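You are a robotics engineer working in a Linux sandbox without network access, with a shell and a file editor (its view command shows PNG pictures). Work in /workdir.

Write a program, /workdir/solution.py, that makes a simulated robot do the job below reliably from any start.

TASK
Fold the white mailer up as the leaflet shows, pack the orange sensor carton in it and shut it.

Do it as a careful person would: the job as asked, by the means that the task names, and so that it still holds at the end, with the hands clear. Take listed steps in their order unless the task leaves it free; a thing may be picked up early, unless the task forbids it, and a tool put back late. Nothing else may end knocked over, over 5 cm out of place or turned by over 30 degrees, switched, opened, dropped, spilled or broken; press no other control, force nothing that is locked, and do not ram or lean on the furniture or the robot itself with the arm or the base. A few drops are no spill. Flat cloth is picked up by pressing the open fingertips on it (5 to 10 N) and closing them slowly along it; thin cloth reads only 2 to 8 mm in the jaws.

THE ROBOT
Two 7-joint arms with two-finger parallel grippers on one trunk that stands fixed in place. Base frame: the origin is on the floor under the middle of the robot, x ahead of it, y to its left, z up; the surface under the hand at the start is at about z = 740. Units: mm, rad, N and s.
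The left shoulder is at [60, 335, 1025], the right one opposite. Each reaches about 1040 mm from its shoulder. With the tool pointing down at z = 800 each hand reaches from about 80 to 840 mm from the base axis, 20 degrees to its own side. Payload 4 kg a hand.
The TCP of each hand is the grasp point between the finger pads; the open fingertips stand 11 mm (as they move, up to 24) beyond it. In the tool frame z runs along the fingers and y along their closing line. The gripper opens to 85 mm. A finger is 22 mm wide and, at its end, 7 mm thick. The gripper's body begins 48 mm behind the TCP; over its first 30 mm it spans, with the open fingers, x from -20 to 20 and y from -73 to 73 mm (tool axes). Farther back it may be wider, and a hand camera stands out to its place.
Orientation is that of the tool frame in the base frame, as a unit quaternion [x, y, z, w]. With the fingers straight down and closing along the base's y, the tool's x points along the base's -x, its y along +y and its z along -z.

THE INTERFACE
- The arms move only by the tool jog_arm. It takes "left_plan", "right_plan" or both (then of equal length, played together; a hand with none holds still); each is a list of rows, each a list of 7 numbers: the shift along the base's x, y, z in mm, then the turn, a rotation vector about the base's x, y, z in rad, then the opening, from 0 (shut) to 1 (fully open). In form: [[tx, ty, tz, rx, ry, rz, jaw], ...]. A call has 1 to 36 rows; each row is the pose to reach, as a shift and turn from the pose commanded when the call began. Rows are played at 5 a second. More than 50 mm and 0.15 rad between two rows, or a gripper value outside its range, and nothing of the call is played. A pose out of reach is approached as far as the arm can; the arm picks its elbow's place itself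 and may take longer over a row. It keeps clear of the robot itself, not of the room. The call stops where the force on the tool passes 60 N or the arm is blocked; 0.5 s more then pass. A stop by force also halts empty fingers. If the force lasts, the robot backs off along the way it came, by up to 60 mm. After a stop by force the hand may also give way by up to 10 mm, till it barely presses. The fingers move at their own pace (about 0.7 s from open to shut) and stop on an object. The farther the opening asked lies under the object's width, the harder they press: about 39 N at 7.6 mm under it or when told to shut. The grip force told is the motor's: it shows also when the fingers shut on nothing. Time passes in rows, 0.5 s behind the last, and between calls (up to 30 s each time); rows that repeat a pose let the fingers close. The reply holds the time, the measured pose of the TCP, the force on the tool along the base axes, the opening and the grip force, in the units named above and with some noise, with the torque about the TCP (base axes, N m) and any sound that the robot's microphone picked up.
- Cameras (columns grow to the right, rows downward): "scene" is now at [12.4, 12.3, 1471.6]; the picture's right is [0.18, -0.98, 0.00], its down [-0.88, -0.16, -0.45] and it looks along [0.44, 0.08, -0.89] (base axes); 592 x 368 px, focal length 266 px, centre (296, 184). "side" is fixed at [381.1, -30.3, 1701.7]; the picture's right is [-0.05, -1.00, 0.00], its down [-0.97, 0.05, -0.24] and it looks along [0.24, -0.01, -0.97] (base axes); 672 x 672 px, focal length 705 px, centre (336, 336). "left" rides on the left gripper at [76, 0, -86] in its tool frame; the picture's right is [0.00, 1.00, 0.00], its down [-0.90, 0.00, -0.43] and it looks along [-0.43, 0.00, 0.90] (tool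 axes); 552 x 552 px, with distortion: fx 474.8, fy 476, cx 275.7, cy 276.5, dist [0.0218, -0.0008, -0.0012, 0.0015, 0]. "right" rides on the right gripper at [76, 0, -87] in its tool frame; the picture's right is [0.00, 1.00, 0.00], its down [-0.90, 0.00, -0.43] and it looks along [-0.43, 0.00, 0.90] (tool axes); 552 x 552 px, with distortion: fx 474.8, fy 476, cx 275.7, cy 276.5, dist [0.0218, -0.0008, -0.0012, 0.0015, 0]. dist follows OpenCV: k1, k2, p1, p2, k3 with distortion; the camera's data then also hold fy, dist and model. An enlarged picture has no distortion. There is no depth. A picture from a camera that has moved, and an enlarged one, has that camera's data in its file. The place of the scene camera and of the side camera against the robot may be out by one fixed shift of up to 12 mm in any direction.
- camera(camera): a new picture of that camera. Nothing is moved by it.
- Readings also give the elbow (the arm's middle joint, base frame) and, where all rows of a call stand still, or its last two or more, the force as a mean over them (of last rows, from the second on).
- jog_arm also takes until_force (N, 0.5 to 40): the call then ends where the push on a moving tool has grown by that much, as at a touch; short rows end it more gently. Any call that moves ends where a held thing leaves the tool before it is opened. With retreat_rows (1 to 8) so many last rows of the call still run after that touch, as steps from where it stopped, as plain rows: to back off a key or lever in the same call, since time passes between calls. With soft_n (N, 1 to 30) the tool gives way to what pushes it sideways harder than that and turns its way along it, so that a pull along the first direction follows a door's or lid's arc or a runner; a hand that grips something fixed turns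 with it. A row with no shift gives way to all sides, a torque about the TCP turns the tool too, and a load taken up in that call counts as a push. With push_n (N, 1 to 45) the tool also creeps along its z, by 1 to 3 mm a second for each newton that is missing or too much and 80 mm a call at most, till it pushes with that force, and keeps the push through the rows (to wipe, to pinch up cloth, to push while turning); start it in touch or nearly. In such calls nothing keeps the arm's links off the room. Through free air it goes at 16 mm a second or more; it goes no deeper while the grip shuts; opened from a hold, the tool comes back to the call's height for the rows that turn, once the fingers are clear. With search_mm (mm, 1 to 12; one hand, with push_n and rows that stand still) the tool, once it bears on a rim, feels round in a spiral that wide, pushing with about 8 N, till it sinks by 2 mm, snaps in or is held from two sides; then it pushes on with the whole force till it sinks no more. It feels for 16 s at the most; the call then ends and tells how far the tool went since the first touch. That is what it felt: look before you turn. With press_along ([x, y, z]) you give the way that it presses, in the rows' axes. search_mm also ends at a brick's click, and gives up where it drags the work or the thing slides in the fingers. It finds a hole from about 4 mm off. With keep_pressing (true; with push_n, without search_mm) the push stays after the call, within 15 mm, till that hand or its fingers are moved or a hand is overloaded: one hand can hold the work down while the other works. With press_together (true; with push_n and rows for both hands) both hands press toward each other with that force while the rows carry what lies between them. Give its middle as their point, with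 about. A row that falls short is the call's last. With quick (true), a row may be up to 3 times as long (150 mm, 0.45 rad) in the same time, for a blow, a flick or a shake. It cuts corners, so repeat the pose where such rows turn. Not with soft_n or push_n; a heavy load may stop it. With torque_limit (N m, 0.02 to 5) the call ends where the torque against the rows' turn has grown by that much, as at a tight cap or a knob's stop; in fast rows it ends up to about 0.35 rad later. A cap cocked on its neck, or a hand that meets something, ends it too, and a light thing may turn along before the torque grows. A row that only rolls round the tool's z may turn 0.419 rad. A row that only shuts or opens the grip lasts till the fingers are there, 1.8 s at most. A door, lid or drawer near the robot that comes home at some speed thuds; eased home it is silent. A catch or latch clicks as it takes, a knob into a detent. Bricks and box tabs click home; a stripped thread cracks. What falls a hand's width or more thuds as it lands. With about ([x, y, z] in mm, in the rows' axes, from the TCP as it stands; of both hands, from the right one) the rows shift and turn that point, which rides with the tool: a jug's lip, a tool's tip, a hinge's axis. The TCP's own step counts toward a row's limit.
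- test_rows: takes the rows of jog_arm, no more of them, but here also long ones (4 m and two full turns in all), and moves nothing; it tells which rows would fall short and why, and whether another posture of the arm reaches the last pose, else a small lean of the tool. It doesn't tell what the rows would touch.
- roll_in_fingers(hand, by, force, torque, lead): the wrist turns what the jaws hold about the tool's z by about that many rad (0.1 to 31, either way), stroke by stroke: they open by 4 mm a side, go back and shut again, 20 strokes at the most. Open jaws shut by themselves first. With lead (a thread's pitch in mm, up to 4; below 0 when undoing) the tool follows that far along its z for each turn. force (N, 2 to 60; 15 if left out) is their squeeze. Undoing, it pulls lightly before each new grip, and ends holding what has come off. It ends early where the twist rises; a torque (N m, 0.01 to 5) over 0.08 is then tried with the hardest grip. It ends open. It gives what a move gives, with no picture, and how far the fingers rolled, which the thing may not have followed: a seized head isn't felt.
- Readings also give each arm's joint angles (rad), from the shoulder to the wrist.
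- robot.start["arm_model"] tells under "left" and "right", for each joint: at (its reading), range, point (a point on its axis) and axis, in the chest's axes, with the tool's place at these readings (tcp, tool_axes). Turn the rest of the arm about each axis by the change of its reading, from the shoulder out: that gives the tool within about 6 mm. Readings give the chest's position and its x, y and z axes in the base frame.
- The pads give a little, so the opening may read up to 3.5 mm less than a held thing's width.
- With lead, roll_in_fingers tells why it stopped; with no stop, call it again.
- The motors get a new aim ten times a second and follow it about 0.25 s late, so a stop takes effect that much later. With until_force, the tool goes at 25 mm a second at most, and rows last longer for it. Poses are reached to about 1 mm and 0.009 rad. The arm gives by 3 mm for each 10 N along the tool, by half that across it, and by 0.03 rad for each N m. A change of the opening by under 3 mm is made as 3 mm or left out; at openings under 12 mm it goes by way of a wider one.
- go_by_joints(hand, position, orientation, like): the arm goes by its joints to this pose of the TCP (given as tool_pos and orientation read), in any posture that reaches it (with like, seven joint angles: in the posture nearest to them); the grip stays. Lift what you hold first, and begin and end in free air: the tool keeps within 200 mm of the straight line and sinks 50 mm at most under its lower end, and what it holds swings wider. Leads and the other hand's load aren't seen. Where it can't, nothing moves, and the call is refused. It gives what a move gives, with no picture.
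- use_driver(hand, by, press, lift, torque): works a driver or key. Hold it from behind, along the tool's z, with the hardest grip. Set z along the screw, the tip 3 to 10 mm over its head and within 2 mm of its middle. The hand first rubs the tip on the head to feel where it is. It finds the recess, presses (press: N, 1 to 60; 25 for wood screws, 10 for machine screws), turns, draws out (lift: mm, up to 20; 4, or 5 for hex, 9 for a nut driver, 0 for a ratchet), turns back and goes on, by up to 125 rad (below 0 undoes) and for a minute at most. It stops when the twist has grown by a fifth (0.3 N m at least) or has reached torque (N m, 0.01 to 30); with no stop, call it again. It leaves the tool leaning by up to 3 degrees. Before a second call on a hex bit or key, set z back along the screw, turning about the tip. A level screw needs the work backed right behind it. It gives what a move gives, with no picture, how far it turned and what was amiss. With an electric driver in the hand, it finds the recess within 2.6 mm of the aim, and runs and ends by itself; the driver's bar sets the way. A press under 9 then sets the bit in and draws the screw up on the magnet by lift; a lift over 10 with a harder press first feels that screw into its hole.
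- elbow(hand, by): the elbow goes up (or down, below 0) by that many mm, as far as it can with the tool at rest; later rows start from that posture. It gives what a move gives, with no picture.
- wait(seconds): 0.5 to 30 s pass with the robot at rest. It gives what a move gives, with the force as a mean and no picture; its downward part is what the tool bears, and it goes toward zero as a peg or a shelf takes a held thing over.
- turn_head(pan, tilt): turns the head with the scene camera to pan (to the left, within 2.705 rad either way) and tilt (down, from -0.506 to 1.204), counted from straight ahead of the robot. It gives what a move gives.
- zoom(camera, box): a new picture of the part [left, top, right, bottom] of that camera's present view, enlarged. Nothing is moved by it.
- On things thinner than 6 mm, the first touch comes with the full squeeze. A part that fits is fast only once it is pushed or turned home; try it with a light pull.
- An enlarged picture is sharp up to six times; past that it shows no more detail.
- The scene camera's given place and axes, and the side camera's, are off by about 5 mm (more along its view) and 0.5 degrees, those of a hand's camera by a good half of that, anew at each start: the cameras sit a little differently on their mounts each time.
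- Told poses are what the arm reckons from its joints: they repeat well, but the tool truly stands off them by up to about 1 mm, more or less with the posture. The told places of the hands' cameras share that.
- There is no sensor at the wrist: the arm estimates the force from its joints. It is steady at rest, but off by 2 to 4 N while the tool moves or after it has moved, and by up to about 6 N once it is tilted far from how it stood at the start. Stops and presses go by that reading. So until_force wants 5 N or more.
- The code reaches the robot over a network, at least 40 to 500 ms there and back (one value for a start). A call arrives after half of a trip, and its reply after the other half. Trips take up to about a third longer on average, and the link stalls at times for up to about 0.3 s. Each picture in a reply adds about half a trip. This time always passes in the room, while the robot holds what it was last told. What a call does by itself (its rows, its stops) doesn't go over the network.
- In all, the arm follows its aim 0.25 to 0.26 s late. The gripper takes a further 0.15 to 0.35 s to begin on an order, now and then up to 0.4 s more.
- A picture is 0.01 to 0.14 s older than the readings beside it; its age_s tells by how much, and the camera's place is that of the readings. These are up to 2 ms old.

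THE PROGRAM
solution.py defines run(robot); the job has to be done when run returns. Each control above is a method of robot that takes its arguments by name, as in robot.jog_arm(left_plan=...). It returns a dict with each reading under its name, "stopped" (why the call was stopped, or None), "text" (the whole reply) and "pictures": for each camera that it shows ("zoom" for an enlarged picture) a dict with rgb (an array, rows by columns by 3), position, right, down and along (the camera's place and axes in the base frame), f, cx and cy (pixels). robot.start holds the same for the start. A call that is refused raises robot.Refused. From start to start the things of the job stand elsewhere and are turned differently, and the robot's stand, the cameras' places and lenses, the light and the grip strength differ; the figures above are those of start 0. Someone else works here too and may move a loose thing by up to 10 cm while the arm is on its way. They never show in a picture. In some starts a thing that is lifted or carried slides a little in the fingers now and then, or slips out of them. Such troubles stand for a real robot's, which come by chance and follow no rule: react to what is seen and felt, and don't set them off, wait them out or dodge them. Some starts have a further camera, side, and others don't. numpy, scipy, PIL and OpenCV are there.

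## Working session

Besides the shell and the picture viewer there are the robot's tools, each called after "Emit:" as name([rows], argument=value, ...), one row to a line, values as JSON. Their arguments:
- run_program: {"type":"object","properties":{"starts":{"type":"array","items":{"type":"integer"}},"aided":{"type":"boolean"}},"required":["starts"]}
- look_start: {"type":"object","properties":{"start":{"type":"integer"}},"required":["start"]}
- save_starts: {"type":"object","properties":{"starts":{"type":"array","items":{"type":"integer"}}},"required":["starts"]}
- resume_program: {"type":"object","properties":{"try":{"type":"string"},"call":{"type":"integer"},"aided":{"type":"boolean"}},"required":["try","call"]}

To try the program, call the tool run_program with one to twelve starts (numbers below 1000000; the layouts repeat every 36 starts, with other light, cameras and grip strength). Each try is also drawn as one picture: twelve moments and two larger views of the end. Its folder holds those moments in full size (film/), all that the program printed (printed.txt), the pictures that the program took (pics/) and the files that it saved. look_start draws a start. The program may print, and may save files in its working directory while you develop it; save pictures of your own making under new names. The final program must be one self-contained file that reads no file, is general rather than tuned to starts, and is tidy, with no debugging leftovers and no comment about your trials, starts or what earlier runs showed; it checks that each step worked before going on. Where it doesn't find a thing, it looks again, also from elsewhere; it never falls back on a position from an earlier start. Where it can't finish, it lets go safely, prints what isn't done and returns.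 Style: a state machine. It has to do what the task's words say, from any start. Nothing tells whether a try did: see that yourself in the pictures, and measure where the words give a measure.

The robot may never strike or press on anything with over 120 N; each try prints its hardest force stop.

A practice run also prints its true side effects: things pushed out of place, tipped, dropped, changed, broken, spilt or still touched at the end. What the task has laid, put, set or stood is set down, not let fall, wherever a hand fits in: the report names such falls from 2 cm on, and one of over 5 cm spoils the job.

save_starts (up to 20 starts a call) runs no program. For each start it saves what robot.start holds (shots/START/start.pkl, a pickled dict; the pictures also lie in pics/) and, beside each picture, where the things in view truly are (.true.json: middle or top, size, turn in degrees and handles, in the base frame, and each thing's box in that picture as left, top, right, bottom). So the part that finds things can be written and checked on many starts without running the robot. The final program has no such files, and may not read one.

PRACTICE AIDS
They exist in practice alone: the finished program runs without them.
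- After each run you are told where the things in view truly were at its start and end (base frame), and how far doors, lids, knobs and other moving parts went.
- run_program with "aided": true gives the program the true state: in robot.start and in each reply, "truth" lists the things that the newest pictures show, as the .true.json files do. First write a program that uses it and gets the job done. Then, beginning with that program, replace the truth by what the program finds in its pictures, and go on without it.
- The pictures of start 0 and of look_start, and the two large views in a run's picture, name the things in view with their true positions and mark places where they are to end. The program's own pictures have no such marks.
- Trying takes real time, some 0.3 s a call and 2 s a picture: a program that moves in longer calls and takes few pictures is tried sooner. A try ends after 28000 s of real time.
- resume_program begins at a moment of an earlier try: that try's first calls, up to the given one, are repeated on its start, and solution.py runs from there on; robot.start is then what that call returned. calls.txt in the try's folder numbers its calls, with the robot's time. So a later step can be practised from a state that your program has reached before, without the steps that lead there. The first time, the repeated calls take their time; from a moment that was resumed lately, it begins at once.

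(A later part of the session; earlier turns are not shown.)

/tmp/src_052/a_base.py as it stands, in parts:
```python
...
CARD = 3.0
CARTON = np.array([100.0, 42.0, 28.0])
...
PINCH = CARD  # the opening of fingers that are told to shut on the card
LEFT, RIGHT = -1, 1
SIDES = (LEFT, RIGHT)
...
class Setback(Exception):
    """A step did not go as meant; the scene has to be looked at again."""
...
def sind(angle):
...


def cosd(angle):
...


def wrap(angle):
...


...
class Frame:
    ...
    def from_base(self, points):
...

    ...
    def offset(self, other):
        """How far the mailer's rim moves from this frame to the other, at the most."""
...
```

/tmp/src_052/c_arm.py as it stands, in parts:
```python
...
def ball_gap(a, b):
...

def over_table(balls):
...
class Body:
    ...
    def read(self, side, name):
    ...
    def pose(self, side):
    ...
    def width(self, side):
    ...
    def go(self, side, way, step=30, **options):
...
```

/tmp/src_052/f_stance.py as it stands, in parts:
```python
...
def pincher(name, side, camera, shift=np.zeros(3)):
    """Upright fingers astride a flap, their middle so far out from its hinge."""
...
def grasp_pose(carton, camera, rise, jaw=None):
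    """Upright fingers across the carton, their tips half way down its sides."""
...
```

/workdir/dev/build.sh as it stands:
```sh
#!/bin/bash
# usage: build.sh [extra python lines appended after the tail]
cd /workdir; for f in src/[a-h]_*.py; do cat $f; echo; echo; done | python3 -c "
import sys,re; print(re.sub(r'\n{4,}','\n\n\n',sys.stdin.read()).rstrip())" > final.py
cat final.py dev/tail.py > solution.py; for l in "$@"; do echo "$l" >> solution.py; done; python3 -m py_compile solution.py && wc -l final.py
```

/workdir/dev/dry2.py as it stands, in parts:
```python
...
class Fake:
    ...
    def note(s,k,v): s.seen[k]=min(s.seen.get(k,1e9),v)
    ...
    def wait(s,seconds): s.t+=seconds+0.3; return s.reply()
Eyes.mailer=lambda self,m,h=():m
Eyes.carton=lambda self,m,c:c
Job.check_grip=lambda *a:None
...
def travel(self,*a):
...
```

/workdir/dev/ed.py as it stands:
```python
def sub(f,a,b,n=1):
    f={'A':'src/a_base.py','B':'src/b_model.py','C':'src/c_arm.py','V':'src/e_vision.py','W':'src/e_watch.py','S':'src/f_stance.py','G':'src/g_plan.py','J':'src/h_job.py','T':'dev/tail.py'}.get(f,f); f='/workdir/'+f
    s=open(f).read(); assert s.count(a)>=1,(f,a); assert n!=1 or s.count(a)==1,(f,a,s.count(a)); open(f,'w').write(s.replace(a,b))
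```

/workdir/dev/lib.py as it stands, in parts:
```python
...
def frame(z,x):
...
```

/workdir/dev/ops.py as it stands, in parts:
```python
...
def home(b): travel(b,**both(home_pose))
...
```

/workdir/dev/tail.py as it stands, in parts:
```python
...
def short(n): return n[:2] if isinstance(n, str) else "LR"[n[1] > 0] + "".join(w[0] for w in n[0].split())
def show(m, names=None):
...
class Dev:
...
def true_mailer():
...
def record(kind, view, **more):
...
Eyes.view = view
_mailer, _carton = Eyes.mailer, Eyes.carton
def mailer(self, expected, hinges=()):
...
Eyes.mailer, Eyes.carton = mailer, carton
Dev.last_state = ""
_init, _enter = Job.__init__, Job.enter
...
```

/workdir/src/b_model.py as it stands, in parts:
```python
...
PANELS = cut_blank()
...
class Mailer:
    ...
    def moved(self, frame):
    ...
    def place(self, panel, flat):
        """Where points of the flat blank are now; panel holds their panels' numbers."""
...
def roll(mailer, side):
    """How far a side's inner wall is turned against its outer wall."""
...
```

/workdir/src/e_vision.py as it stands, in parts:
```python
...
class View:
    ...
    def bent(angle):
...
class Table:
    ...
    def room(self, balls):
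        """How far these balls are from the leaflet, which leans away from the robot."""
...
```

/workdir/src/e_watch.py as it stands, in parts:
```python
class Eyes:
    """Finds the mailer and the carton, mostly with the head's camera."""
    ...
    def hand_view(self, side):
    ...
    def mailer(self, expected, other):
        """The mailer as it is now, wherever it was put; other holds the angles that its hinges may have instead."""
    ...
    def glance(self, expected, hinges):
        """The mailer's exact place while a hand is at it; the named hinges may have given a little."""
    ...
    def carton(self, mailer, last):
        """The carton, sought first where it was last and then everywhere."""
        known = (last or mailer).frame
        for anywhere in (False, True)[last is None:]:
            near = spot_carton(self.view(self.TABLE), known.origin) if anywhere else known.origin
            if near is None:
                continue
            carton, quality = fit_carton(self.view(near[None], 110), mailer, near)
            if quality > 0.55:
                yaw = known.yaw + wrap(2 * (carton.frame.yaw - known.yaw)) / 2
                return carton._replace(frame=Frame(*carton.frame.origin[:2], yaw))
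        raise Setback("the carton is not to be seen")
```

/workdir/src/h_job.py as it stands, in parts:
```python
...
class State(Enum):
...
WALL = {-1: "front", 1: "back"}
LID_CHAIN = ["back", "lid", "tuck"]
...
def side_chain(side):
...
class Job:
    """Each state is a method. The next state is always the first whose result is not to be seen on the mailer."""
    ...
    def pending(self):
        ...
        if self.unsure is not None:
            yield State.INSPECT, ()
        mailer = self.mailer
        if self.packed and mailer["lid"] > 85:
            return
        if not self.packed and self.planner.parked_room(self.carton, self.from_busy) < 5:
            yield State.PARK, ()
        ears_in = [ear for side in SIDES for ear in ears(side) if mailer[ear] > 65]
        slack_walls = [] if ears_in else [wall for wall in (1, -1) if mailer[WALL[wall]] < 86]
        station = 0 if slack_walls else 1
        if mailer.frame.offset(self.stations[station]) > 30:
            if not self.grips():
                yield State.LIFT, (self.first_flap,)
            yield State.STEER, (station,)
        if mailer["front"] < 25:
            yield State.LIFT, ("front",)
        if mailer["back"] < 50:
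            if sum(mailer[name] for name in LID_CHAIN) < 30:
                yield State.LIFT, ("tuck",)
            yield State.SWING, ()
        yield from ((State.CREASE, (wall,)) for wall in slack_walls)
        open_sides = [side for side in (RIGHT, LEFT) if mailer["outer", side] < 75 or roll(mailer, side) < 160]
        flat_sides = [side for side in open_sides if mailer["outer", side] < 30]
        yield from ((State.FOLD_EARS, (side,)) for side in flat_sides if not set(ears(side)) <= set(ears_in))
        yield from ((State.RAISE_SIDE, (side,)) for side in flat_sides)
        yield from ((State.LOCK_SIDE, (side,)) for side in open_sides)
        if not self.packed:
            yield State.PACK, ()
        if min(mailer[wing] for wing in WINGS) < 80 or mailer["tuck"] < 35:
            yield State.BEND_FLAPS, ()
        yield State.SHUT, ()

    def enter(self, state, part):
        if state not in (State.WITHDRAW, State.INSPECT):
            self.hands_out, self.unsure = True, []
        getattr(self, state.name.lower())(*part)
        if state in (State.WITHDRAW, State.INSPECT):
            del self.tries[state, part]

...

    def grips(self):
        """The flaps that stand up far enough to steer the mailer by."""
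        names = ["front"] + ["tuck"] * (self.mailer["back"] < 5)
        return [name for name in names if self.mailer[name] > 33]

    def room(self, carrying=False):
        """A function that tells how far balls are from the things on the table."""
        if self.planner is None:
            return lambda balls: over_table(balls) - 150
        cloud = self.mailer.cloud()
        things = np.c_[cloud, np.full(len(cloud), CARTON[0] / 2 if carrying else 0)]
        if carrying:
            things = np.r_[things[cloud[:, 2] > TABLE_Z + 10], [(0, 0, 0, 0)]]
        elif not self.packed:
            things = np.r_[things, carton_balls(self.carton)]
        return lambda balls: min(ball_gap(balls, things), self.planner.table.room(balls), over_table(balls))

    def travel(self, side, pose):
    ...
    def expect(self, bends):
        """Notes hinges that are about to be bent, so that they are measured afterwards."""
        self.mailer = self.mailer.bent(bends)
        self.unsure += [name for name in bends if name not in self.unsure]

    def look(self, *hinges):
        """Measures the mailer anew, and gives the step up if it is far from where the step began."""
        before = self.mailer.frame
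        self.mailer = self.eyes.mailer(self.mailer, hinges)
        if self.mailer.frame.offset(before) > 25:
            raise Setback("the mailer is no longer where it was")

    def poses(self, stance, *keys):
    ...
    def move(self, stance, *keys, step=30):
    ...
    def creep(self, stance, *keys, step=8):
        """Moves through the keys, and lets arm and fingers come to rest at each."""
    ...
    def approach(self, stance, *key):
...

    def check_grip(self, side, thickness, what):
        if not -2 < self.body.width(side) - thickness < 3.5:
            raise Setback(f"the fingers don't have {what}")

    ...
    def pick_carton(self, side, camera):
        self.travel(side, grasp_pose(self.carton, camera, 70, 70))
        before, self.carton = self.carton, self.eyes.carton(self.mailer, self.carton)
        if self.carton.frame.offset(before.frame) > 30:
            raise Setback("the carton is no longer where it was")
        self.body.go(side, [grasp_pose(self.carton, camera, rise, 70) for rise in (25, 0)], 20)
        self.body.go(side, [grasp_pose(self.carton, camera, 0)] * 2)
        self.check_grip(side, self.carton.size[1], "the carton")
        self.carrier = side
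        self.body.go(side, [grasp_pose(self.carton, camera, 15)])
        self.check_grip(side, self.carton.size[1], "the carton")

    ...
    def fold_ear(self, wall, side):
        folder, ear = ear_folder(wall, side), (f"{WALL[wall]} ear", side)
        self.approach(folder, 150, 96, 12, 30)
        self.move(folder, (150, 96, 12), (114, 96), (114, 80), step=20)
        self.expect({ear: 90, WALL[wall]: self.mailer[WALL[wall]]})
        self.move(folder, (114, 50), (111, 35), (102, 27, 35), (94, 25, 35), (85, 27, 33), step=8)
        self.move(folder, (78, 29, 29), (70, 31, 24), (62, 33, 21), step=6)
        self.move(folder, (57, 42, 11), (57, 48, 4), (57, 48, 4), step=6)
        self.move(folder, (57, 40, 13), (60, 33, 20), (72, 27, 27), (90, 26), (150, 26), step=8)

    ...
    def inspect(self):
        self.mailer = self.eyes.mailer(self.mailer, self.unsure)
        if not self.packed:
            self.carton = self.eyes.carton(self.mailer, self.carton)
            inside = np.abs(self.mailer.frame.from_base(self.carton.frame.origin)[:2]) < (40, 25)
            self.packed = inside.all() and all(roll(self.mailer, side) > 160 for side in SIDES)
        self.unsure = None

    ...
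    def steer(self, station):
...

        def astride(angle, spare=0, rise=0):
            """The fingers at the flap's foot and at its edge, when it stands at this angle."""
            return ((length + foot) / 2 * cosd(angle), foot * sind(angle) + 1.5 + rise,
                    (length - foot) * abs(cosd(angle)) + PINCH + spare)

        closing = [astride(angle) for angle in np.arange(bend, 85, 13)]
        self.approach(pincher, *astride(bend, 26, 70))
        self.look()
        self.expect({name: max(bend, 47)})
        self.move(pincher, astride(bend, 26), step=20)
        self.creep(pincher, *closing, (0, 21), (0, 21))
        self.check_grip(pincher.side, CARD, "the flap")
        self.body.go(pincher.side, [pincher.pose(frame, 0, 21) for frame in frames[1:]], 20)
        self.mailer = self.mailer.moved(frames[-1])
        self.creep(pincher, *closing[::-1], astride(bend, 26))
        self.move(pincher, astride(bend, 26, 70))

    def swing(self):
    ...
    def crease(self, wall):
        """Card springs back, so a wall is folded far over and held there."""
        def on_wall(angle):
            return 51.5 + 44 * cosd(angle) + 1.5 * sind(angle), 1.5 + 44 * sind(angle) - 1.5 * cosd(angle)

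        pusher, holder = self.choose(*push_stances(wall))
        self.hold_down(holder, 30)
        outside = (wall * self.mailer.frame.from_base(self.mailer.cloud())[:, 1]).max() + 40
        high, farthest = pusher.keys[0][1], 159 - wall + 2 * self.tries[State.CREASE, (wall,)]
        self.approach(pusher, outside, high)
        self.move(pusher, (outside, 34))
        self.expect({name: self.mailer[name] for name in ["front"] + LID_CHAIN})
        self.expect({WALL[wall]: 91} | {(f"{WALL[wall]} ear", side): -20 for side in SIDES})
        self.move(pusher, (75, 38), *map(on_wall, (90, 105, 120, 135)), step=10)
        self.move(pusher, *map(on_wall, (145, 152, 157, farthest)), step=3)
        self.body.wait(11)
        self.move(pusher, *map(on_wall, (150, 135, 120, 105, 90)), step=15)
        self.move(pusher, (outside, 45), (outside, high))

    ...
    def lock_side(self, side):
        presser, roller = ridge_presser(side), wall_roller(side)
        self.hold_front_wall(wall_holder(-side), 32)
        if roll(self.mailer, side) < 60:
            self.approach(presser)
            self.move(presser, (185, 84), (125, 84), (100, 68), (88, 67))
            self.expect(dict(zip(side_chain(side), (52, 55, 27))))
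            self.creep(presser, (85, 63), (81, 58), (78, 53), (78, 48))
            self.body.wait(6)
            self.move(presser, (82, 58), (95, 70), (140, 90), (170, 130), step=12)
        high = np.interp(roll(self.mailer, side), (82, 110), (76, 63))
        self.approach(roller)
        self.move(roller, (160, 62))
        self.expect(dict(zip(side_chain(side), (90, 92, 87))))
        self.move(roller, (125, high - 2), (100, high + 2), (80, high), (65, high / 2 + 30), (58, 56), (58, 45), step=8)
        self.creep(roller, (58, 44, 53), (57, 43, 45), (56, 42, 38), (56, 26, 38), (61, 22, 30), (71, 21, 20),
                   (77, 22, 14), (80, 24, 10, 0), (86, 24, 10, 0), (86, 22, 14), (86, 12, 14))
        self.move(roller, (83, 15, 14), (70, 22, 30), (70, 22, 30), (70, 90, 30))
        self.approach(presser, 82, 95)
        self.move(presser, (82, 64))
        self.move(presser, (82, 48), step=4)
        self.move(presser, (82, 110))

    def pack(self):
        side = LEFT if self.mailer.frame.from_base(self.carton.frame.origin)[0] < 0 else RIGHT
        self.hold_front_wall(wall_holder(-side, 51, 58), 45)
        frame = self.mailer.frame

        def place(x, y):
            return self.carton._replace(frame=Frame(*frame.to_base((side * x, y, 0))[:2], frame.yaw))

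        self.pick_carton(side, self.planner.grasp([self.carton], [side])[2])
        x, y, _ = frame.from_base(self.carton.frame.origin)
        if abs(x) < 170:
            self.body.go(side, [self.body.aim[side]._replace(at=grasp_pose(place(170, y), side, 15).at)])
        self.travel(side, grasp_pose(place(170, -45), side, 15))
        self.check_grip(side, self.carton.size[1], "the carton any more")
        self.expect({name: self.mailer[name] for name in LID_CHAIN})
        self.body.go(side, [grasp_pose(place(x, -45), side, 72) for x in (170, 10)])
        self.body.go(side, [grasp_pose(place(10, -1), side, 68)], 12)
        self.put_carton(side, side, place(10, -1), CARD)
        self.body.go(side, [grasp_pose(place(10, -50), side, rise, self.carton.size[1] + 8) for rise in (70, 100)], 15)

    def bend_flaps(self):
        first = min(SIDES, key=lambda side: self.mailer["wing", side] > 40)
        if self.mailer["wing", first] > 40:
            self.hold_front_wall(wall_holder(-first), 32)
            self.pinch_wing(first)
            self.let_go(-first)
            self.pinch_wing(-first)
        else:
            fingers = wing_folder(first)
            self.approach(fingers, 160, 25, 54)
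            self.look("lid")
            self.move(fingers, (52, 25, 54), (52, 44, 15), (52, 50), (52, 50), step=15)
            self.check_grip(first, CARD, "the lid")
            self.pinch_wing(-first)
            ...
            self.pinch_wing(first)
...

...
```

```bash
cd /workdir; python3 - <<'P'
exec(open('dev/ed.py').read())
sub('W','''            if quality > 0.55:
''','''            if quality > 0.4:
''')
open('src/e_watch.py','a').write('''
    def check_under_hand(self, side, mailer, carton):
        """Makes sure with the hand's own camera that the carton still lies under it."""
        found, quality = fit_carton(self.hand_view(side), mailer, carton.frame.origin)
        turned = abs(wrap(2 * (found.frame.yaw - carton.frame.yaw))) / 2
        if quality < 0.25 or np.linalg.norm(found.frame.origin - carton.frame.origin) + 50 * turned > 15:
            raise Setback("the carton is no longer where it was")
''')
sub('J','''        slack_walls = [] if ears_in else [wall for wall in (1, -1) if mailer[WALL[wall]] < 86]
''','''        slack_walls = [wall for wall in (1, -1)
                       if not ears_in and mailer[WALL[wall]] < (81 if self.tries[State.CREASE, (wall,)] else 86)]
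''')
sub('J','''        open_sides = [side for side in (RIGHT, LEFT) if mailer["outer", side] < 75 or roll(mailer, side) < 160]
        flat_sides = [side for side in open_sides if mailer["outer", side] < 30]
''','''        flat_sides = [side for side in self.open_sides() if mailer["outer", side] < 30]
''')
sub('J','''for side in open_sides)''','''for side in self.open_sides())''')
sub('J','''self.hands_out, self.unsure = True, []''','''self.hands_out, self.unsure = True, {}''')
sub('J','''    def grips(self):
''','''    def open_sides(self):
        """The sides whose wall doesn't stand, or whose tab has not been heard to click home."""
        return [side for earlier, side in enumerate((RIGHT, LEFT))
                if self.mailer["outer", side] < 75 or self.body.clicks <= earlier]

    def grips(self):
''')
sub('J','''        return lambda balls: min(ball_gap(balls, things), self.planner.table.room(balls), over_table(balls))
''','''        return lambda balls: min(ball_gap(balls, things), self.planner.table.room(balls) - 35 * carrying,
                                 over_table(balls))
''')
sub('J','''        self.mailer = self.mailer.bent(bends)
        self.unsure += [name for name in bends if name not in self.unsure]
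''','''        self.unsure = {name: self.mailer[name] for name in bends} | self.unsure
        self.mailer = self.mailer.bent(bends)
''')
sub('J','''        """Measures the mailer anew, and gives the step up if it is far from where the step began."""
        before = self.mailer.frame
        self.mailer = self.eyes.mailer(self.mailer, hinges)
        if self.mailer.frame.offset(before) > 25:
            raise Setback("the mailer is no longer where it was")
''','''        self.mailer = self.eyes.glance(self.mailer, hinges)
''')
sub('J','''    def check_grip(self, side, thickness, what):
        if not -2 < self.body.width(side) - thickness < 3.5:
''','''    def check_grip(self, side, thickness, what, slack=3.5):
        if not -2 < self.body.width(side) - thickness < slack:
''')
sub('J','''        before, self.carton = self.carton, self.eyes.carton(self.mailer, self.carton)
        if self.carton.frame.offset(before.frame) > 30:
            raise Setback("the carton is no longer where it was")
''','''        self.eyes.check_under_hand(side, self.mailer, self.carton)
''')
sub('J','''(102, 27, 35), (94, 25, 35), (85, 27, 33), step=8)
        self.move(folder, (78, 29, 29),''','''(102, 27, 35), (94, 25, 38), (85, 27, 36), step=8)
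        self.move(folder, (78, 29, 30),''')
sub('J','''inside.all() and all(roll(self.mailer, side) > 160 for side in SIDES)''','''inside.all() and not self.open_sides()''')
sub('J','''        def astride(angle, spare=0, rise=0):
            """The fingers at the flap's foot and at its edge, when it stands at this angle."""
            return ((length + foot) / 2 * cosd(angle), foot * sind(angle) + 1.5 + rise,
                    (length - foot) * abs(cosd(angle)) + PINCH + spare)

        closing = [astride(angle) for angle in np.arange(bend, 85, 13)]
        self.approach(pincher, *astride(bend, 26, 70))
        self.look()
        self.expect({name: max(bend, 47)})
        self.move(pincher, astride(bend, 26), step=20)
        self.creep(pincher, *closing, (0, 21), (0, 21))
        self.check_grip(pincher.side, CARD, "the flap")
        self.body.go(pincher.side, [pincher.pose(frame, 0, 21) for frame in frames[1:]], 20)
        self.mailer = self.mailer.moved(frames[-1])
        self.creep(pincher, *closing[::-1], astride(bend, 26))
        self.move(pincher, astride(bend, 26, 70))
''','''        def astride(angle, z, spare=0):
            """The fingers at the flap's foot and at its edge, when it stands at this angle."""
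            return (length + foot) / 2 * cosd(angle), z, (length - foot) * abs(cosd(angle)) + PINCH + spare

        angles, low = np.arange(bend, 85, 13), foot * sind(bend) + 1.5
        self.approach(pincher, *astride(bend, low + 70, 26))
        self.look()
        self.expect({name: max(bend, 47)})
        self.move(pincher, astride(bend, low, 26), step=20)
        self.creep(pincher, *[astride(angle, low) for angle in angles], (0, low), (0, low))
        self.check_grip(pincher.side, CARD, "the flap", 7)
        high = self.body.pose(pincher.side).at[2] - pincher.pose(frames[0], 0, 0).at[2] + 1
        self.move(pincher, (0, high))
        self.body.go(pincher.side, [pincher.pose(frame, 0, high) for frame in frames[1:]], 20)
        self.mailer = self.mailer.moved(frames[-1])
        self.creep(pincher, *[astride(angle, high) for angle in angles[::-1]], astride(bend, high, 26))
        self.move(pincher, astride(bend, high + 70, 26))
''')
sub('J','''        self.approach(pusher, outside, high)
        self.move(pusher, (outside, 34))
''','''        start = min(self.mailer[WALL[wall]], 60)
        self.approach(pusher, outside, high)
        self.move(pusher, (outside, min(on_wall(start)[1], 34)))
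''')
sub('J','''        self.move(pusher, (75, 38), *map(on_wall, (90, 105, 120, 135)), step=10)
''','''        self.move(pusher, *map(on_wall, np.linspace(start, 135, 8)), step=10)
''')
sub('J','''        self.approach(roller)
        self.move(roller, (160, 62))
''','''        unlocked = {name: self.mailer[name] for name in side_chain(side)}
        self.approach(roller)
        self.move(roller, (160, 62))
''')
sub('J','''        self.move(presser, (82, 110))
''','''        self.move(presser, (82, 110))
        if side in self.open_sides():
            self.expect(unlocked)
            raise Setback("the tab did not click home")
        self.unsure = {("outer", side): unlocked["outer", side]}
''')
sub('J','''        if abs(x) < 170:
            self.body.go(side, [self.body.aim[side]._replace(at=grasp_pose(place(170, y), side, 15).at)])
''','''        if abs(x) < 150:
            self.travel(side, grasp_pose(place(175, min(y, 130)), side, 15))
''')
sub('J','''        self.expect({name: self.mailer[name] for name in LID_CHAIN})
        self.body.go(side, [grasp_pose(place(x''','''        self.expect({"lid": -2, "tuck": -11})
        self.body.go(side, [grasp_pose(place(x''')
sub('J','''(52, 50), (52, 50), step=15)''','''*[(52, 50, PINCH)] * 2, step=15)''')
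# tail
s=open('dev/tail.py').read()
a=s.index('_mailer, _carton = '); b=s.index('Dev.last_state = ""')
s=s[:a]+'''def watched(kind, method):
    def look(self, expected, other):
        Dev.views = []; t0 = _time.process_time(); prior = dict(place=expected.frame.place, bends=dict(expected.bends), hinges=other if kind == "glance" else dict(other)); Dev.shares = []
        try:
            m = method(self, expected, other); info = "share " + ",".join("%.2f" % s for s in Dev.shares[-3:]) + " views %d cpu %.1f" % (len(Dev.views), _time.process_time() - t0)
            if Dev.T:
                t = true_mailer(); bad = {short(n): (round(m[n]), round(t[n])) for n in PANELS if abs(m[n] - t[n]) > 6}
                note("  " + kind, "err %.1f,%.1f,%.1f" % (*t.frame.from_base(m.frame.origin)[:2], deg(wrap(m.frame.yaw - t.frame.yaw))), str(bad).replace("'", "").replace(" ", ""), info)
            else: note("  " + kind, show(m), info)
            return m
        except Setback:
            note("  " + kind, "FAILED", Dev.shares); raise
        finally:
            for v in Dev.views: record(kind, v, **prior)
    return look
_fit_bends = fit_bends
def fit_bends(*a, **k):
    m, s = _fit_bends(*a, **k); Dev.shares.append(round(float(s), 2)); return m, s
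_fit_carton = fit_carton
def fit_carton(view, m, near):
    c, q = _fit_carton(view, m, near); t = Dev.T.get("orange sensor carton", {})
    if Dev.state[:4] in ("SURV", "PARK", "PACK") or q < 0.5 or Dev.last_state[:4] in ("PACK", "PARK"):
        record("carton", view, place=m.frame.place, bends=dict(m.bends), last=near); note("  CARTON", c.frame.place[:2], round(deg(c.frame.yaw)), c.size[1], "q %.2f" % q, t.get("centre"), t.get("yaw"))
    return c, q
Eyes.mailer, Eyes.glance = watched("mailer", Eyes.mailer), watched("glance", Eyes.glance)
_fit_mounts = fit_mounts
def fit_mounts(*a):
    r = _fit_mounts(*a); note("  mounts share %.2f" % r[2]); return r
'''+s[b:]
open('dev/tail.py','w').write(s)
sub('dev/dry2.py','''Eyes.mailer=lambda self,m,h=():m
''','''Eyes.mailer=Eyes.glance=lambda self,m,h=():m
Eyes.check_under_hand=lambda *a:None
_lock=Job.lock_side
def lock(self,side): self.body.clicks+=1; _lock(self,side)
Job.lock_side=lock
''')
P
grep -n "def hand_view" -A5 src/e_watch.py; ls data; dev/build.sh; OMP_NUM_THREADS=1 timeout 500 python3 dev/dry2.py coarse 0 19 2>&1 | tail -40
```

```text
23:    def hand_view(self, side):
24-        pose = self.body.pose(side)
25-        picture = self.body.call("camera", camera=HAND[side])["pictures"][HAND[side]]
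26-        return View(Camera(picture, mount=pose.axes), hand_balls(pose)[FINGER_BALLS])
27-
28-    def blank(self):
log_051_0.txt
log_051_14.txt
log_051_25.txt
log_051_33.txt
log_052_0.txt
log_052_19.txt
log_052_20.txt
log_052_25.txt
log_052_33.txt
log_052_4.txt
looks_051_0.pkl
looks_051_14.pkl
looks_051_25.pkl
looks_051_33.pkl
looks_052_0.pkl
looks_052_19.pkl
looks_052_20.pkl
looks_052_25.pkl
looks_052_33.pkl
looks_052_4.pkl
maps.pkl
survey_14.pkl
survey_20.pkl
survey_24.pkl
survey_25.pkl
survey_33.pkl
survey_4.pkl
1869 final.py
--- 0 {}
371 FOLD_EARS(-1,) l-J7:0.0
end 769 cpu 10
--- 19 {}
343 FOLD_EARS(1,) r-J7:0.1
394 FOLD_EARS(-1,) l-leaflet:-20.4
651 LOCK_SIDE(-1,) balls:-11.5
744 BEND_FLAPS() l-leaflet:-4.6
end 791 cpu 9
```

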